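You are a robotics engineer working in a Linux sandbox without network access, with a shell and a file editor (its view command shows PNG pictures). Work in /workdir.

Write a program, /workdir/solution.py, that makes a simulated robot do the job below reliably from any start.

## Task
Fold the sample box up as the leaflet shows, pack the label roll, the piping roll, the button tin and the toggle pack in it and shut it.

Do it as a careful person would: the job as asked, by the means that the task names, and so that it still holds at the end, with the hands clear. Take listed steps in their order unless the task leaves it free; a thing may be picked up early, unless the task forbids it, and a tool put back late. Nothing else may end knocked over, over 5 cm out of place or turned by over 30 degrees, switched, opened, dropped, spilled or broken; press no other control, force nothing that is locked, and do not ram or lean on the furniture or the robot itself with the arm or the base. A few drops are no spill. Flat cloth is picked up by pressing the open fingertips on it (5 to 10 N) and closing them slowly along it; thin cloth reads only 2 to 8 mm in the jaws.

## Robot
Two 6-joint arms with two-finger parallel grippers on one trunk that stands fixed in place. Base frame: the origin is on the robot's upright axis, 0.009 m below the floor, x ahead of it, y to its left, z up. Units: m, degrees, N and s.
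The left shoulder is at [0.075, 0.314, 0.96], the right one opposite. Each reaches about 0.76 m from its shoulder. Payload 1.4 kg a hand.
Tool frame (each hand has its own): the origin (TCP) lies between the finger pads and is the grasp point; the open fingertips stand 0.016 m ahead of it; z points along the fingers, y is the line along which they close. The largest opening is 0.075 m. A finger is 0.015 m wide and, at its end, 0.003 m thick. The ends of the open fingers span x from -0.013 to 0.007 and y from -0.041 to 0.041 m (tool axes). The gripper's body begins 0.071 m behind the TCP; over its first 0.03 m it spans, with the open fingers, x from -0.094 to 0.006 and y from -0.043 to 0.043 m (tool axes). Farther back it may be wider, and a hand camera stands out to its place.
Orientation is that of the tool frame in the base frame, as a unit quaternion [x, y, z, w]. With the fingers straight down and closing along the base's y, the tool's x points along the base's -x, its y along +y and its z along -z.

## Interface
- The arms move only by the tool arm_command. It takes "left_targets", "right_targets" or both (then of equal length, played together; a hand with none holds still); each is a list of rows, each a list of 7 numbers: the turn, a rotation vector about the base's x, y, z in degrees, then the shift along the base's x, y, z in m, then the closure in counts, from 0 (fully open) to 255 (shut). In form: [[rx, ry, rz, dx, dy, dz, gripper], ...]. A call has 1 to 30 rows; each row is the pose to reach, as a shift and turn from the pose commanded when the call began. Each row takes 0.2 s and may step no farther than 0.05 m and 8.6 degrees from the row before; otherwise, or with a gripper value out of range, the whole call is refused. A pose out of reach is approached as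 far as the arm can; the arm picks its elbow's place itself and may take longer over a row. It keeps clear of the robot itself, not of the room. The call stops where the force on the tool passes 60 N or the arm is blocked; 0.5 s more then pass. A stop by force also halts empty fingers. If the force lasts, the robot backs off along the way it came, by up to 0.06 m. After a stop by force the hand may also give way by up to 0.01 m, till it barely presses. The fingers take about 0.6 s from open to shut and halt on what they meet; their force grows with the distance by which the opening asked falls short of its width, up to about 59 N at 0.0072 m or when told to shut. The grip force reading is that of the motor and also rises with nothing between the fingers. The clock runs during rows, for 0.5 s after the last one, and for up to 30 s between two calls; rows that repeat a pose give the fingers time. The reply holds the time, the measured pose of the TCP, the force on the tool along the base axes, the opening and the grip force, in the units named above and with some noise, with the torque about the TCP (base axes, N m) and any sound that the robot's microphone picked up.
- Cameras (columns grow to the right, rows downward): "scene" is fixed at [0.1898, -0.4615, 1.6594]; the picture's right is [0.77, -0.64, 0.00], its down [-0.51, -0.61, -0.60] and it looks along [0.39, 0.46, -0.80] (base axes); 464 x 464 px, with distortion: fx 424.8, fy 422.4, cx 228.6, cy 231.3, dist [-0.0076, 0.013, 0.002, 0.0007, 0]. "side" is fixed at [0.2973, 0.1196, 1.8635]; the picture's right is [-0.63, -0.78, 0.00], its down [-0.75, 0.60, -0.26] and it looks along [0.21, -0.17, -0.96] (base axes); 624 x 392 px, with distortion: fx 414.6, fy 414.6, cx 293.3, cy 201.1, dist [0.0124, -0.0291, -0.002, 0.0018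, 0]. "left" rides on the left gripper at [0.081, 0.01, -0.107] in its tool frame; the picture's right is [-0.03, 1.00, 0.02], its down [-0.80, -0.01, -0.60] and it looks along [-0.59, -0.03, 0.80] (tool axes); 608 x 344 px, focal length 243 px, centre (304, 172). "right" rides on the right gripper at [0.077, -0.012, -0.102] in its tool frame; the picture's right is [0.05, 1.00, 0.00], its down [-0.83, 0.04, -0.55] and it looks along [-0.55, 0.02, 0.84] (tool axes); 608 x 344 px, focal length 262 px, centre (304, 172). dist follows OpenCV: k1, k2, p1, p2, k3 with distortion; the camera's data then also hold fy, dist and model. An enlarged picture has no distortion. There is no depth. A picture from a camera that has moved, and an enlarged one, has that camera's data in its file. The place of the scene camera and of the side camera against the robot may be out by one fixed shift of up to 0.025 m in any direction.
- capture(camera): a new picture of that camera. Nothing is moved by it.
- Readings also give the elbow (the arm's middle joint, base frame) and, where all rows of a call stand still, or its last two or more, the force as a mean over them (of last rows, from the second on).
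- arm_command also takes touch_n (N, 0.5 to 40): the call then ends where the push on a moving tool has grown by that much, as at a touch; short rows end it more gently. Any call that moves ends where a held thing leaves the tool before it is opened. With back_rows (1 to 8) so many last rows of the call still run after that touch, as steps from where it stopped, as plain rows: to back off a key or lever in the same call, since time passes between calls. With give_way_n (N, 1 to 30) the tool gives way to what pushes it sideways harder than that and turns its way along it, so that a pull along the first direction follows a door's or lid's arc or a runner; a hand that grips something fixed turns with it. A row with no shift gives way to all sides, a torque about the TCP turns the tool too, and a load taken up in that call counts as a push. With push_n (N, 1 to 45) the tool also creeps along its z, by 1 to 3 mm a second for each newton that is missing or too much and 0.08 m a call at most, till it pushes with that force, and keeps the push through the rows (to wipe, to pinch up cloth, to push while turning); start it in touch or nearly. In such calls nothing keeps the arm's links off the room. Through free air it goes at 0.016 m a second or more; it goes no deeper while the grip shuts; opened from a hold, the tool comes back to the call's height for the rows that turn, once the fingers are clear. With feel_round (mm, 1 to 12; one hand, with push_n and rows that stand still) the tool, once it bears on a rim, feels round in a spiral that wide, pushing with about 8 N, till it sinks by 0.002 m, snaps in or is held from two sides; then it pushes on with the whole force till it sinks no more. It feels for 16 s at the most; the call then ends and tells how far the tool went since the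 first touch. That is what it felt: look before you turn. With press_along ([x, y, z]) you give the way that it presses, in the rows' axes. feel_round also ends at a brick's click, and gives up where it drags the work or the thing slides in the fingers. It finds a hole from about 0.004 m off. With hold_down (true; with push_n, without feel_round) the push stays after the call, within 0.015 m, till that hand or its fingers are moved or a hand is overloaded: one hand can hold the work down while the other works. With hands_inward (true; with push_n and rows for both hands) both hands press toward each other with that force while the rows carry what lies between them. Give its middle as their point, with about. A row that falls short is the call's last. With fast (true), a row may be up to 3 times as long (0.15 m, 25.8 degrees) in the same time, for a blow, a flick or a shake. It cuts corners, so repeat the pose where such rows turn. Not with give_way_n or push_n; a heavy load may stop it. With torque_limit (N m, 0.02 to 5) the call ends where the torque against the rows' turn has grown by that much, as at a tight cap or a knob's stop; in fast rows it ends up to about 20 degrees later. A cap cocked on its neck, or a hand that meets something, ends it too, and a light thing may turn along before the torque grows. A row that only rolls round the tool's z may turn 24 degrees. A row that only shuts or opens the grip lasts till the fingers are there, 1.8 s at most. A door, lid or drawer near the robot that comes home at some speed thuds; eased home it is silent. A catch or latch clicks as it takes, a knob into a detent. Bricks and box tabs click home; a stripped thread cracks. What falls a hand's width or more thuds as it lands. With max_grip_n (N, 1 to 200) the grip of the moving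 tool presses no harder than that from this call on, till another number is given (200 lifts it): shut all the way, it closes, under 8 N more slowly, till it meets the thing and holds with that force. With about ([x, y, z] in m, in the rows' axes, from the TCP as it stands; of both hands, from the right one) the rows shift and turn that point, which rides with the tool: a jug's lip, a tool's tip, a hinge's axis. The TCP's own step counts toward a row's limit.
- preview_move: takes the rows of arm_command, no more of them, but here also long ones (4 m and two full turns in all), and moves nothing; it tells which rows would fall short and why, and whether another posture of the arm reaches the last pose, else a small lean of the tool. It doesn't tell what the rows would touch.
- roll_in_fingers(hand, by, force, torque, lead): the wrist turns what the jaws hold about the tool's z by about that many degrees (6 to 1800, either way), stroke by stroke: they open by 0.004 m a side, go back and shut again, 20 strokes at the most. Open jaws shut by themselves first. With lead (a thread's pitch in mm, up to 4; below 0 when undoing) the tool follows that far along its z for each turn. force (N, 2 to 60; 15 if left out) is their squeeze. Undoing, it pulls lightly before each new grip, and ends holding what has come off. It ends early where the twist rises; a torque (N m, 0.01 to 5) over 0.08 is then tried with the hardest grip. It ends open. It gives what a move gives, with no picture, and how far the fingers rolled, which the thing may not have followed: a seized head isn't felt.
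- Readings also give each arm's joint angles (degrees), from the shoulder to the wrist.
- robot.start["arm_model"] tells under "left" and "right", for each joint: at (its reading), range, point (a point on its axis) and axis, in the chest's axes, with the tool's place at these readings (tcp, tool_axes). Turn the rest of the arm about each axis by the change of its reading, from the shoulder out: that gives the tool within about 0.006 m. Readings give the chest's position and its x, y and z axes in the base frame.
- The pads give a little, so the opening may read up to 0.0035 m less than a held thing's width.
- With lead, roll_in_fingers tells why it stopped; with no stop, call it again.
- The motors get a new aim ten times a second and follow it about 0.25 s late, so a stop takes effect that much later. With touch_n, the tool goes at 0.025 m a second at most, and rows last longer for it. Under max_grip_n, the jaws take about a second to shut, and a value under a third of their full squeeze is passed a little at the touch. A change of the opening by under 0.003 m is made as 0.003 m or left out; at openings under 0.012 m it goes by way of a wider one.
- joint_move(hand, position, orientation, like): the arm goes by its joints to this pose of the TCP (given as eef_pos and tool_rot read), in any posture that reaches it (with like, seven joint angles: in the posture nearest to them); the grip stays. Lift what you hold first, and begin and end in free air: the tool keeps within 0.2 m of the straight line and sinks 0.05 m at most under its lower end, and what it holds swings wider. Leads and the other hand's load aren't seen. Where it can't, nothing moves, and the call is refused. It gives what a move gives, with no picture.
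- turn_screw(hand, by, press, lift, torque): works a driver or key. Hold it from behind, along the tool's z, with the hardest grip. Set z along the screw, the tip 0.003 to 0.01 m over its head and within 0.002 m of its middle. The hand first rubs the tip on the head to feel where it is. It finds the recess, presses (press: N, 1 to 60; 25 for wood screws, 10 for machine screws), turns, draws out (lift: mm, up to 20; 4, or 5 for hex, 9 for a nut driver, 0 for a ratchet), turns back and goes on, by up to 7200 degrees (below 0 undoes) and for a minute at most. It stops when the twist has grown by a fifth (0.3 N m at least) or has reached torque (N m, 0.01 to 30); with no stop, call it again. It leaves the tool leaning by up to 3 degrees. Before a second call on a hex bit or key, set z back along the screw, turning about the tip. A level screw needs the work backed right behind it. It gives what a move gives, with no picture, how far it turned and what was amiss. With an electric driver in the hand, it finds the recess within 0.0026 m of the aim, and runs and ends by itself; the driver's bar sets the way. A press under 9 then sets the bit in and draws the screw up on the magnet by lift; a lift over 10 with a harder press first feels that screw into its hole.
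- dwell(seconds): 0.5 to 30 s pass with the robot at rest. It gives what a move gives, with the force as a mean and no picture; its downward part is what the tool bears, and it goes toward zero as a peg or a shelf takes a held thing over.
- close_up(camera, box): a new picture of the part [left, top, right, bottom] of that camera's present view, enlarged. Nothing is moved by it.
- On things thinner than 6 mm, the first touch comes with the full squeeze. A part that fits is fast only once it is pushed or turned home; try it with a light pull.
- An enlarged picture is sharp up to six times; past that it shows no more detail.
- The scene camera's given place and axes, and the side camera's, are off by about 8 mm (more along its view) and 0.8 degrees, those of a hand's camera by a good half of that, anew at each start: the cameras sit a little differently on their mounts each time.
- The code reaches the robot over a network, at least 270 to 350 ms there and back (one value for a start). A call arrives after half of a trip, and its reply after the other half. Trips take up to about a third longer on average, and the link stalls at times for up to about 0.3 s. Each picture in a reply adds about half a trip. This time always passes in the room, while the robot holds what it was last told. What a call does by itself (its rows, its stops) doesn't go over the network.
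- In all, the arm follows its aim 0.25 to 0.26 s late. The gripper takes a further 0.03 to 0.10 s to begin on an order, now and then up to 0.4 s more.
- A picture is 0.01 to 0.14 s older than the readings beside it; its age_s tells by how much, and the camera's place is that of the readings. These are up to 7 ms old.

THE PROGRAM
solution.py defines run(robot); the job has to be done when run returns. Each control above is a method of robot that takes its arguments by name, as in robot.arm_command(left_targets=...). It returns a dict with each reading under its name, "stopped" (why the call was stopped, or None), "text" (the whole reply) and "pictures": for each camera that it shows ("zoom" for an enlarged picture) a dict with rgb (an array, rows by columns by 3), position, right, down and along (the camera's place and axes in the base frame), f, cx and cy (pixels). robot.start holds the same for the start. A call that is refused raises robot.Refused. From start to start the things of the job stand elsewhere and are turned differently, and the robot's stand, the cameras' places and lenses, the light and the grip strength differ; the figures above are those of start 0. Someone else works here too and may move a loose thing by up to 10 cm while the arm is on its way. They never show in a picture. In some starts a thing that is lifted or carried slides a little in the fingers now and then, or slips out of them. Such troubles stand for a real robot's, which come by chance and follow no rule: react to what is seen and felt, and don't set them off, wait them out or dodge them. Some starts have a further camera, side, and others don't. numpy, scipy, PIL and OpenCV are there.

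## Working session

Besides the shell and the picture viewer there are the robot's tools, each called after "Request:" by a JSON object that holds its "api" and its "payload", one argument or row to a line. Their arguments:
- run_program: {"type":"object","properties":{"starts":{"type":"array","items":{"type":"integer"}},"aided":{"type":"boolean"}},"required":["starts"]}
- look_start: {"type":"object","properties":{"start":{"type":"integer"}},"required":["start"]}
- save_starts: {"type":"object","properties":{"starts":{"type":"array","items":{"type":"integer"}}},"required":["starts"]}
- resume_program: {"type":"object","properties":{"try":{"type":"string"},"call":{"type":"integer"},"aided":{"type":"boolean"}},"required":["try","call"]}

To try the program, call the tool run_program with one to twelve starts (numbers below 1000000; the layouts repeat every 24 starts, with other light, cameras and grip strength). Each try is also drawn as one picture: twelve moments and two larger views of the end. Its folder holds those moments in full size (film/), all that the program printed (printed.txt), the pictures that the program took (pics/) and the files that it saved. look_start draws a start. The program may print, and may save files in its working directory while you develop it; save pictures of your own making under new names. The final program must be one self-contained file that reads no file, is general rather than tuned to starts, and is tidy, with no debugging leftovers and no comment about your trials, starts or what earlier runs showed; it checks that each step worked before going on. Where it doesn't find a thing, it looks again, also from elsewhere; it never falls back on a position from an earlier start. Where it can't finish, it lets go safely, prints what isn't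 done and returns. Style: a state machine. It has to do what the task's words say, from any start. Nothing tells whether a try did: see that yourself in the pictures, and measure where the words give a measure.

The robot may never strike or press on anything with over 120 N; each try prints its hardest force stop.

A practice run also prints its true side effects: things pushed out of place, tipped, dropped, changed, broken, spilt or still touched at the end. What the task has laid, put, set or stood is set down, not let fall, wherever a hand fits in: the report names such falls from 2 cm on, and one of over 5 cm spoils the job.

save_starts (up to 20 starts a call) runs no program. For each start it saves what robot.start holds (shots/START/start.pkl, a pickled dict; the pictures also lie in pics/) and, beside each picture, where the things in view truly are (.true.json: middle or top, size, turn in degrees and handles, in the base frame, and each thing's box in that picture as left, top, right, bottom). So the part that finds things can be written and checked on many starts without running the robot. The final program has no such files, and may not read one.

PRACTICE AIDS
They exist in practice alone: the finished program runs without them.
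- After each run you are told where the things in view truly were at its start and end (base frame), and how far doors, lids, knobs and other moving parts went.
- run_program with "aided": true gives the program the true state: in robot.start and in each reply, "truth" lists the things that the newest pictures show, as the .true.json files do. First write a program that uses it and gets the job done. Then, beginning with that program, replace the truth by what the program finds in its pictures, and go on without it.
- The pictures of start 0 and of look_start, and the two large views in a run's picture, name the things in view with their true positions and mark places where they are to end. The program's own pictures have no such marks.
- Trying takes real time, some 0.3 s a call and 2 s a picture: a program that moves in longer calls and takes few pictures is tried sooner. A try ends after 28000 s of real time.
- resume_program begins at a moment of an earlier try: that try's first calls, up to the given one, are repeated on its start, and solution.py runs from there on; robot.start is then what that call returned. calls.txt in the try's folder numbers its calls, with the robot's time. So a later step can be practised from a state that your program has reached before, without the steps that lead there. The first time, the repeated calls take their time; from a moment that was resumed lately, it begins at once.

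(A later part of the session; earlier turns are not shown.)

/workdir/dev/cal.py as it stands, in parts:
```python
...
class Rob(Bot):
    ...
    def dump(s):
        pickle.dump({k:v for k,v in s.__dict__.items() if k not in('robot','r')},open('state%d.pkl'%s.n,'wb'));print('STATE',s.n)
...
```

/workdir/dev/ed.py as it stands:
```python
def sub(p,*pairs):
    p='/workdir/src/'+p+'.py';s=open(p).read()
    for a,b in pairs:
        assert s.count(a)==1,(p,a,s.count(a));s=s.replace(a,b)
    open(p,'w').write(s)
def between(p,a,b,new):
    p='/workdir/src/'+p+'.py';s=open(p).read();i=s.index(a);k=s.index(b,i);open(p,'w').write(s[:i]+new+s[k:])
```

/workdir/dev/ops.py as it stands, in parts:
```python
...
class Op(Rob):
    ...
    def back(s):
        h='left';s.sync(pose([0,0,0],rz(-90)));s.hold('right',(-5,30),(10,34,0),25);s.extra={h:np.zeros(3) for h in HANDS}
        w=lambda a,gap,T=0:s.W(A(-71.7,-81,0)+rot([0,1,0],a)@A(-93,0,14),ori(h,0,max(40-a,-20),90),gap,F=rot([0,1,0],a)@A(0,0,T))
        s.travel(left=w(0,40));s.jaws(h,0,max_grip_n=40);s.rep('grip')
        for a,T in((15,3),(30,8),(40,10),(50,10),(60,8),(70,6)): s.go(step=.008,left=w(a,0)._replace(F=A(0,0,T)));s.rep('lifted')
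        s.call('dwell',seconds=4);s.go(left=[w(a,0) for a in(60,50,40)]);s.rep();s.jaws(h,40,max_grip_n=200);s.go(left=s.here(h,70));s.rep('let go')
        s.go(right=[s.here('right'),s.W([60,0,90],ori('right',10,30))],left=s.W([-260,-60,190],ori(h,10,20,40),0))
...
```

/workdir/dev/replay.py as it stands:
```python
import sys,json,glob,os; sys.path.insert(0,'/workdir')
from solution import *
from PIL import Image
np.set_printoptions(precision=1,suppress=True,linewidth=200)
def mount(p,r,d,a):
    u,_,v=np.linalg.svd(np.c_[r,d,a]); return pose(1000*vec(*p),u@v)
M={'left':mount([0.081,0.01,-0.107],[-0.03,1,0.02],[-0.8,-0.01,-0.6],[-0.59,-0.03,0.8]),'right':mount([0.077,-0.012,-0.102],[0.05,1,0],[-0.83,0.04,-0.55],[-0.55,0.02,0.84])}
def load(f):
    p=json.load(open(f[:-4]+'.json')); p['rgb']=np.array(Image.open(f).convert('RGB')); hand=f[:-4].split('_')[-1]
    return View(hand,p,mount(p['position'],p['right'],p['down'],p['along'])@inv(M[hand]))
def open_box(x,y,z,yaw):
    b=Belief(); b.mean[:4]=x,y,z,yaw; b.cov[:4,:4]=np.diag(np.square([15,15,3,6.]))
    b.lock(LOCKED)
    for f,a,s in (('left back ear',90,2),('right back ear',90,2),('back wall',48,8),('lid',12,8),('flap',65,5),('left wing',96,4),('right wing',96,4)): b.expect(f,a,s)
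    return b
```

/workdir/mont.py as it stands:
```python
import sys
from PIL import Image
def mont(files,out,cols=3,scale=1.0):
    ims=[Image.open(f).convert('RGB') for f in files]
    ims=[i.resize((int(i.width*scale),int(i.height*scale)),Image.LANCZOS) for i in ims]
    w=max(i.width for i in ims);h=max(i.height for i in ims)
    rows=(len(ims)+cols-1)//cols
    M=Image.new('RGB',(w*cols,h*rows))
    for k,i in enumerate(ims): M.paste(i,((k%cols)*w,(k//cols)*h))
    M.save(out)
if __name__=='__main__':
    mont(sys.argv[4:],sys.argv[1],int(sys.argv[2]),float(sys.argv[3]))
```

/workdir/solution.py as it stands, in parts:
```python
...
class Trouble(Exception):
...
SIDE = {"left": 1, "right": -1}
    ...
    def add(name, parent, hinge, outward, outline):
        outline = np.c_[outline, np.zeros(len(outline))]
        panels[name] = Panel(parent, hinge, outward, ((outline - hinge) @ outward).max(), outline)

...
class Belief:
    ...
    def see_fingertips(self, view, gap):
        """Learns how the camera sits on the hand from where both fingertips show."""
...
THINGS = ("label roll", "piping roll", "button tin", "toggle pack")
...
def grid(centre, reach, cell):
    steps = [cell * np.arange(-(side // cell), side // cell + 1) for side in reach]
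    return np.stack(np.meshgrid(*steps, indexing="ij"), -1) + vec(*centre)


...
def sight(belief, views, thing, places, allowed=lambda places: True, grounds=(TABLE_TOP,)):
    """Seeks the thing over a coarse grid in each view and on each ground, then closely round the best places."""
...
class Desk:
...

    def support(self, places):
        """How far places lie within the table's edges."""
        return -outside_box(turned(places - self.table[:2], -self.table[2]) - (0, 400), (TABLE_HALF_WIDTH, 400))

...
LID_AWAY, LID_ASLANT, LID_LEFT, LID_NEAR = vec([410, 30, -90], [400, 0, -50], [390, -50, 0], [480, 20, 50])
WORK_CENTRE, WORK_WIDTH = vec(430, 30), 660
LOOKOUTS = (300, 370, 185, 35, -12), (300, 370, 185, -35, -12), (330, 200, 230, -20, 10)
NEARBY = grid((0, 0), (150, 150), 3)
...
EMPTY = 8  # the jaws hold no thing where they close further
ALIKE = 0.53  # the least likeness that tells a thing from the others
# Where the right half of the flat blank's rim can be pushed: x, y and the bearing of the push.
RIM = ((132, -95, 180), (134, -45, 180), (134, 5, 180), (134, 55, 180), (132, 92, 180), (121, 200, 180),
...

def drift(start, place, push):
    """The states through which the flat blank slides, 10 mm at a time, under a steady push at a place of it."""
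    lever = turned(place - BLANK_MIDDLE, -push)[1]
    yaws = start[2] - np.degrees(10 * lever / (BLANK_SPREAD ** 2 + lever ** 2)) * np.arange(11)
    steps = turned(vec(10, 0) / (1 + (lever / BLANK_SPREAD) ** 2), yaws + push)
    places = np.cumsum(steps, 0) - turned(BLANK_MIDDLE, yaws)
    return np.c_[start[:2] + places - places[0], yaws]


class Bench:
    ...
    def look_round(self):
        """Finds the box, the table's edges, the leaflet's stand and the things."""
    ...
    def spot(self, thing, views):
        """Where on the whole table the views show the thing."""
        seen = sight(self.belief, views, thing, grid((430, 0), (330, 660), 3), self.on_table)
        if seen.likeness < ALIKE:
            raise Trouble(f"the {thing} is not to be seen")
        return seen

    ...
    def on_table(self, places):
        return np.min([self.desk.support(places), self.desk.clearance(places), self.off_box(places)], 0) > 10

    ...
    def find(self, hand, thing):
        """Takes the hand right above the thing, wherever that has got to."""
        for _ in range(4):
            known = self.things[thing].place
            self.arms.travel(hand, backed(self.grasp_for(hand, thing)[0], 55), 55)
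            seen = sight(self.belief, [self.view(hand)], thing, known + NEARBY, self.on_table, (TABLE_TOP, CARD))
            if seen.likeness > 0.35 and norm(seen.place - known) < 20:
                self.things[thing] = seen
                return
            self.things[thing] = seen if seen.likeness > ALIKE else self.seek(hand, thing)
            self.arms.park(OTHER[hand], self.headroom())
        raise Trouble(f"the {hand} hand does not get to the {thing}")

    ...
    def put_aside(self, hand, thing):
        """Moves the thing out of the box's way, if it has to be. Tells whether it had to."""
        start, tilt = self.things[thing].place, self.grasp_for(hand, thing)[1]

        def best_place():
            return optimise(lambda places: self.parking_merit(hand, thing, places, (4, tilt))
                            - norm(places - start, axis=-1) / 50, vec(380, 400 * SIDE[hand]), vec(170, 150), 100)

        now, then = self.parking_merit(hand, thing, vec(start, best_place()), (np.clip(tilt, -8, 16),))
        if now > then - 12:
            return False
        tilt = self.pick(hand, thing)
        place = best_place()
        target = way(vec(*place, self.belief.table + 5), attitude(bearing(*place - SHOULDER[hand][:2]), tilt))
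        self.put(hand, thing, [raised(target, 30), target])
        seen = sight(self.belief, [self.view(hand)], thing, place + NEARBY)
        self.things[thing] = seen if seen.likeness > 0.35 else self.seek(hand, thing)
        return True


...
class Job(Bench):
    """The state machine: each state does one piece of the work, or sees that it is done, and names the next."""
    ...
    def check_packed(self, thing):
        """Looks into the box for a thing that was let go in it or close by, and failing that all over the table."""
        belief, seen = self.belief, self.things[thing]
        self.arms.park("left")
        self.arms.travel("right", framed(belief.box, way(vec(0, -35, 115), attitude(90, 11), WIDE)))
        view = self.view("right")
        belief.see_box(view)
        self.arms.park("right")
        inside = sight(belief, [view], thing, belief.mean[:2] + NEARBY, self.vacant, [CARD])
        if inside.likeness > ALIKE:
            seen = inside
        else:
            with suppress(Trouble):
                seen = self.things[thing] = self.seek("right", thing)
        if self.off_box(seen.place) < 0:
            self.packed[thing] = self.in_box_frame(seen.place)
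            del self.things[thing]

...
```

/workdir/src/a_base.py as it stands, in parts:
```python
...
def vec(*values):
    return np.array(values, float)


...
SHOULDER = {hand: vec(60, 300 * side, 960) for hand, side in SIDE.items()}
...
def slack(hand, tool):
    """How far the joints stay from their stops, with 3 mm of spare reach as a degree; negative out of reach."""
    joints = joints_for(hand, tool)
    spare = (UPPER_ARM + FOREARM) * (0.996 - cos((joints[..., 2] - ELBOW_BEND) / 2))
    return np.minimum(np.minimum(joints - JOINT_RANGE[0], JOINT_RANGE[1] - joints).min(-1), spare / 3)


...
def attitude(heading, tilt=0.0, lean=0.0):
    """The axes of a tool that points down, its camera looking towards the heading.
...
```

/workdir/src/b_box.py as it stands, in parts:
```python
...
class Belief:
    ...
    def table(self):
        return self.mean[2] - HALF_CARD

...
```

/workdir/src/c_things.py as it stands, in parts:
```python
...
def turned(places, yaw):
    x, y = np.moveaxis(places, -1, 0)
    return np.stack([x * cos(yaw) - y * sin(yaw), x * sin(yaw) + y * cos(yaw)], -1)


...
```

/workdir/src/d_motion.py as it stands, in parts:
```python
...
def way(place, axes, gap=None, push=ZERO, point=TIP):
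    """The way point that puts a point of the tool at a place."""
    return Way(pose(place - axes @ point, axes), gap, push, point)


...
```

```bash
cd /workdir && cat > dev/margins.py <<'E'
import sys; sys.path.insert(0,'/workdir/dev')
from replay import *
import solution,pickle
from multiprocessing import Pool
class R: start={h+k:v for h in SIDE for k,v in (('_tool_rot',[0,1,0,0]),('_eef_pos',[.3,0,1]))}
def one(d):
    cv2.setNumThreads(1)
    fs=[f for f in sorted(glob.glob(d+'/pics/*.png')) if not os.path.basename(f).startswith('000')][:12]
    views=[load(f) for f in fs]; it=iter(views); j=Job(R); j.arms.park=lambda *a:None
    def vf(hand,*a):
        v=next(it); assert v.hand==hand
        if hand not in j.calibrated: j.belief.see_fingertips(v,75); j.calibrated.add(hand)
        return v
    j.view_from=vf
    try: j.look_round()
    except Trouble as e: return d+' '+str(e)
    pickle.dump((j.belief,j.desk,j.things,fs),open('/tmp/sv_%s.pkl'%os.path.basename(d),'wb'))
    out=os.path.basename(d)
    for t in THINGS:
        s=j.things[t]
        f=sight(j.belief,views,t,grid((430,0),(330,660),3),lambda p:j.on_table(p)&(norm(p-s.place,axis=-1)>45)) if t in('label roll','toggle pack') else None
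        out+=' | %s %.2f'%(t[:3],s.likeness)
        if f: out+=' vs %.2f %s%s'%(f.likeness,f.place.astype(int),''.join(o[:3] for o in THINGS if norm(j.things[o].place-f.place)<40))
    return out
if __name__=='__main__':
    for r in Pool(2).imap(one,sorted(sum((glob.glob('/workdir/runs/%s_*'%n) for n in sys.argv[1:]),[]))): print(r,flush=True)
E
OMP_NUM_THREADS=1 OPENBLAS_NUM_THREADS=1 timeout 570 python3 dev/margins.py 130 131 118 117
```

```text
117_start24 | lab 0.72 vs 0.46 [441 285]but | pip 0.92 | but 0.81 | tog 0.89 vs 0.41 [501 -92]lab
117_start26 | lab 0.83 vs 0.43 [ 239 -222]but | pip 0.94 | but 0.86 | tog 0.77 vs 0.20 [579 475]
117_start29 | lab 0.77 vs 0.60 [789 357] | pip 0.88 | but 0.86 | tog 0.81 vs 0.30 [ 296 -214]
117_start30 | lab 0.79 vs 0.31 [ 523 -262] | pip 0.89 | but 0.82 | tog 0.82 vs 0.30 [ 345 -313]
117_start32 | lab 0.70 vs 0.42 [517  77] | pip 0.91 | but 0.79 | tog 0.73 vs 0.28 [538 433]
117_start34 | lab 0.78 vs 0.66 [703 423] | pip 0.92 | but 0.84 | tog 0.82 vs 0.25 [ 438 -164]
117_start35 | lab 0.79 vs 0.26 [ 653 -188] | pip 0.87 | but 0.89 | tog 0.80 vs 0.25 [ 386 -230]
118_start30 | lab 0.79 vs 0.30 [ 523 -262] | pip 0.90 | but 0.82 | tog 0.81 vs 0.26 [ 345 -306]
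118_start34 | lab 0.77 vs 0.64 [701 421] | pip 0.93 | but 0.85 | tog 0.82 vs 0.25 [ 438 -164]
118_start48 | lab 0.74 vs 0.39 [781  40] | pip 0.90 | but 0.82 | tog 0.87 vs 0.37 [606 317]
118_start49 | lab 0.74 vs 0.40 [546 149] | pip 0.93 | but 0.84 | tog 0.79 vs 0.33 [506 200]
118_start50 | lab 0.77 vs 0.57 [787 254] | pip 0.93 | but 0.86 | tog 0.77 vs 0.11 [ 248 -361]
118_start51 | lab 0.65 vs 0.34 [ 580 -256]but | pip 0.90 | but 0.83 | tog 0.65 vs 0.71 [682 567]
118_start52 | lab 0.66 vs 0.35 [388 284]tog | pip 0.90 | but 0.85 | tog 0.67 vs 0.38 [720 523]
118_start53 | lab 0.78 vs 0.08 [558 146] | pip 0.88 | but 0.85 | tog 0.82 vs 0.31 [563 551]
130_start12 | lab 0.75 vs 0.44 [350 341]but | pip 0.88 | but 0.84 | tog 0.80 vs 0.57 [ 564 -388]
130_start13 | lab 0.72 vs 0.52 [ 543 -234]but | pip 0.89 | but 0.88 | tog 0.81 vs 0.56 [760 492]
130_start14 | lab 0.78 vs 0.38 [ 617 -693] | pip 0.91 | but 0.76 | tog 0.82 vs 0.29 [460 190]
130_start15 | lab 0.73 vs 0.42 [ 447 -250]but | pip 0.90 | but 0.88 | tog 0.72 vs 0.45 [346 152]lab
130_start16 | lab 0.72 vs 0.44 [ 593 -309] | pip 0.91 | but 0.83 | tog 0.83 vs 0.39 [693 639]
130_start17 | lab 0.78 vs 0.43 [509 320] | pip 0.93 | but 0.85 | tog 0.78 vs 0.40 [730 635]
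131_start18 | lab 0.79 vs 0.36 [ 651 -694] | pip 0.91 | but 0.86 | tog 0.66 vs 0.29 [ 532 -545]
131_start19 | lab 0.72 vs 0.40 [515 285] | pip 0.84 | but 0.86 | tog 0.76 vs 0.45 [517 320]lab
131_start20 | lab 0.80 vs 0.47 [483 208]but | pip 0.81 | but 0.81 | tog 0.70 vs 0.27 [737 516]
131_start21 | lab 0.63 vs 0.62 [ 370 -330] | pip 0.88 | but 0.84 | tog 0.70 vs 0.50 [ 537 -307]
131_start22 | lab 0.68 vs 0.38 [606 223] | pip 0.88 | but 0.87 | tog 0.72 vs 0.23 [237 -80]
```

```bash
cd /workdir; cat > /tmp/z.py <<'E'
import sys,pickle; sys.path.insert(0,'/workdir/dev')
from replay import *
dec={'117_start29':(789,357),'117_start34':(703,423),'118_start50':(787,254),'118_start51':(682,567),'130_start12':(564,-388),'130_start13':(760,492),'118_start52':(720,523),'130_start16':(593,-309),'118_start53':(563,551),'118_start48':(606,317)}
rows=[]
for f in sorted(glob.glob('/tmp/sv_*.pkl')):
    b,d,th,fs=pickle.load(open(f,'rb')); n=f[8:-4]
    def desc(p): return np.r_[turned(p-d.table[:2],-d.table[2]),norm(p),min(norm(p-s[:2]) for s in SHOULDER.values()),norm(p-b.mean[:2])]
    rows+=[desc(s.place) for s in th.values()]
    if n in dec: print(n,'decoy',desc(vec(*dec[n])).round())
rows=np.array(rows); print('table x, table y, from axis, from shoulder, from box');print(np.percentile(rows,[0,5,50,95,100],axis=0).round())
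for tilt in (0,24,40):
    print(tilt,max(r for r in range(300,800,5) if slack('left',way(vec(60+r,300,740),attitude(0,tilt)).tool)>0))
E
python3 /tmp/z.py; python3 mont.py v/m12.png 2 1 runs/130_start12/film/00_0s.png runs/118_start51/film/00_0s.png
```

```text
117_start29 decoy [-395.  583.  866.  731.  532.]
117_start34 decoy [-369.  545.  820.  655.  491.]
118_start48 decoy [-170.  361.  684.  546.  253.]
118_start50 decoy [-380.  562.  827.  728.  512.]
118_start51 decoy [-588.  561.  887.  677.  633.]
118_start52 decoy [-443.  592.  890.  697.  553.]
118_start53 decoy [-597.  365.  788.  562.  583.]
130_start12 decoy [480. 312. 685. 512. 576.]
130_start13 decoy [-531.  625.  905.  726.  705.]
130_start16 decoy [438. 256. 669. 533. 500.]
table x, table y, from axis, from shoulder, from box
[[-323.   53.  284.  148.  170.]
 [-294.   59.  328.  193.  194.]
 [ -12.  168.  497.  356.  253.]
 [ 344.  357.  672.  567.  395.]
 [ 368.  405.  731.  652.  428.]]
0 485
24 595
40 660
```

View /workdir/v/m12.png

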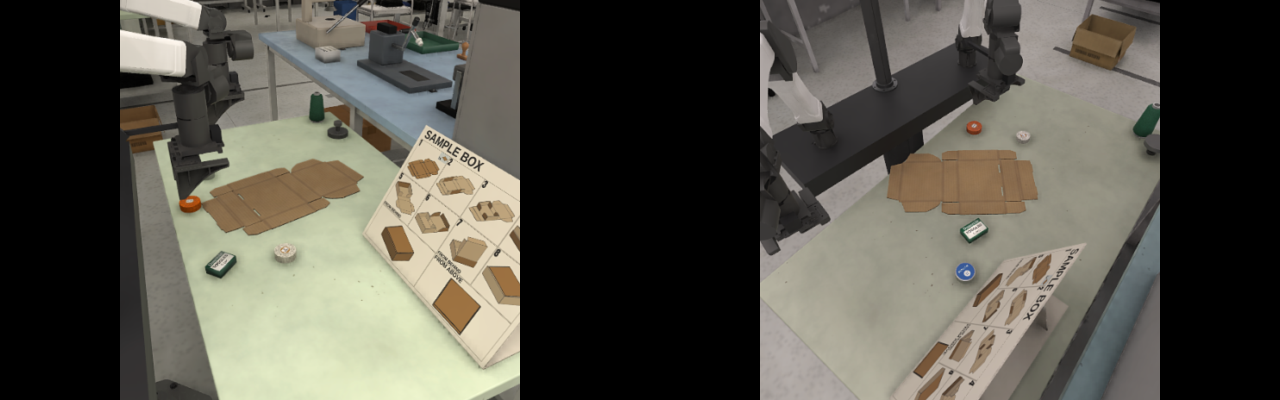

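```bash
cd /workdir && python3 - <<'E'
import sys; sys.path[:0]=['dev']
from ed import *
sub('c_things',('''    def support(self, places):
''','''    def depth(self, places):
        """How far places lie behind the table's front edge."""
        return turned(places - self.table[:2], -self.table[2])[..., 1]

    def support(self, places):
'''))
sub('e_bench',
 ("WORK_CENTRE, WORK_WIDTH = vec(430, 30), 660\n","WORK_CENTRE, WORK_WIDTH, WORK_DEPTH = vec(430, 30), 660, 480\n"),
 ('''def drift(start, place, push):''','''def bears_out(seen, place):
    """Whether a sighting confirms that a thing is at a place, which takes less likeness than finding it anew."""
    return seen.likeness > FAINT and norm(seen.place - place) < 20


def drift(start, place, push):'''),
 ("ALIKE = 0.53  # the least likeness that tells a thing from the others\n",
  "ALIKE, FAINT = 0.53, 0.35  # the least likeness that tells a thing from the others, and from bare ground\n"),
 ('''        """Where on the whole table the views show the thing."""
        seen = sight(self.belief, views, thing, grid((430, 0), (330, 660), 3), self.on_table)
''','''        """Where the views show the thing, anywhere on the table but among what stands along its back."""
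        seen = sight(self.belief, views, thing, grid((430, 0), (330, 660), 3),
                     lambda places: self.on_table(places) & (self.desk.depth(places) < WORK_DEPTH))
'''),
 ("            if seen.likeness > 0.35 and norm(seen.place - known) < 20:\n","            if bears_out(seen, known):\n"),
 ("seen if seen.likeness > 0.35 else","seen if seen.likeness > FAINT else"))
sub('f_job',("        if inside.likeness > ALIKE:\n","        if inside.likeness > ALIKE or bears_out(inside, seen.place):\n"))
E
./build final; awk 'length>120' solution.py; diff dev/final_130.py solution.py | grep -c '^[<>]'
sed -i 's/lambda p:j.on_table(p)&(norm/lambda p:j.on_table(p)\&(j.desk.depth(p)<WORK_DEPTH)\&(norm/' dev/margins.py
OMP_NUM_THREADS=1 OPENBLAS_NUM_THREADS=1 timeout 570 python3 dev/margins.py 131 118 116
P=runs/131_start21/pics; ls $P | grep png | tail -9 | tr '\n' ' '
```

```text
24
116_start25 | lab 0.77 vs 0.43 [ 491 -345] | pip 0.88 | but 0.87 | tog 0.78 vs 0.17 [463 268]
116_start27 | lab 0.69 vs 0.25 [ 579 -256]but | pip 0.86 | but 0.83 | tog 0.61 vs 0.23 [ 553 -197]
116_start28 | lab 0.68 vs 0.38 [700 -91] | pip 0.91 | but 0.89 | tog 0.82 vs 0.33 [356 260]
116_start33 | lab 0.79 vs 0.45 [615 484] | pip 0.89 | but 0.81 | tog 0.75 vs 0.24 [ 299 -299]
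116_start34 | lab 0.77 vs 0.32 [ 417 -214]tog | pip 0.92 | but 0.84 | tog 0.82 vs 0.37 [ 699 -558]
116_start55 | lab 0.79 vs 0.44 [247 695] | pip 0.87 | but 0.81 | tog 0.86 vs 0.20 [423 399]
118_start30 | lab 0.79 vs 0.30 [ 523 -262] | pip 0.90 | but 0.82 | tog 0.81 vs 0.26 [ 345 -306]
118_start34 | lab 0.77 vs 0.32 [ 416 -212]tog | pip 0.93 | but 0.85 | tog 0.82 vs 0.25 [ 438 -164]
118_start48 | lab 0.74 vs 0.39 [781  40] | pip 0.90 | but 0.82 | tog 0.87 vs 0.37 [606 317]
118_start49 | lab 0.74 vs 0.40 [546 149] | pip 0.93 | but 0.84 | tog 0.79 vs 0.33 [506 200]
118_start50 | lab 0.77 vs 0.13 [395 163] | pip 0.93 | but 0.86 | tog 0.77 vs 0.11 [ 248 -361]
118_start51 | lab 0.65 vs 0.34 [ 580 -256]but | pip 0.90 | but 0.83 | tog 0.65 vs 0.33 [ 545 -205]
118_start52 | lab 0.66 vs 0.35 [388 284]tog | pip 0.90 | but 0.85 | tog 0.79 vs 0.21 [488 642]
118_start53 | lab 0.78 vs 0.08 [558 146] | pip 0.88 | but 0.85 | tog 0.82 vs 0.31 [563 551]
131_start18 | lab 0.79 vs 0.36 [ 651 -694] | pip 0.91 | but 0.86 | tog 0.66 vs 0.29 [ 532 -545]
131_start19 | lab 0.72 vs 0.40 [515 285] | pip 0.84 | but 0.86 | tog 0.76 vs 0.45 [517 320]lab
131_start20 | lab 0.80 vs 0.47 [483 208]but | pip 0.81 | but 0.81 | tog 0.70 vs 0.27 [737 516]
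131_start21 | lab 0.63 vs 0.62 [ 370 -330] | pip 0.88 | but 0.84 | tog 0.70 vs 0.50 [ 537 -307]
131_start22 | lab 0.68 vs 0.38 [606 223] | pip 0.88 | but 0.87 | tog 0.72 vs 0.23 [237 -80]
131_start23 | lab 0.64 vs 0.44 [393 272]but | pip 0.87 | but 0.86 | tog 0.79 vs 0.29 [479 407]
589_right.png 592_right.png 595_right.png 602_right.png 604_right.png 607_left.png 625_right.png 646_left.png 647_right.png 
```

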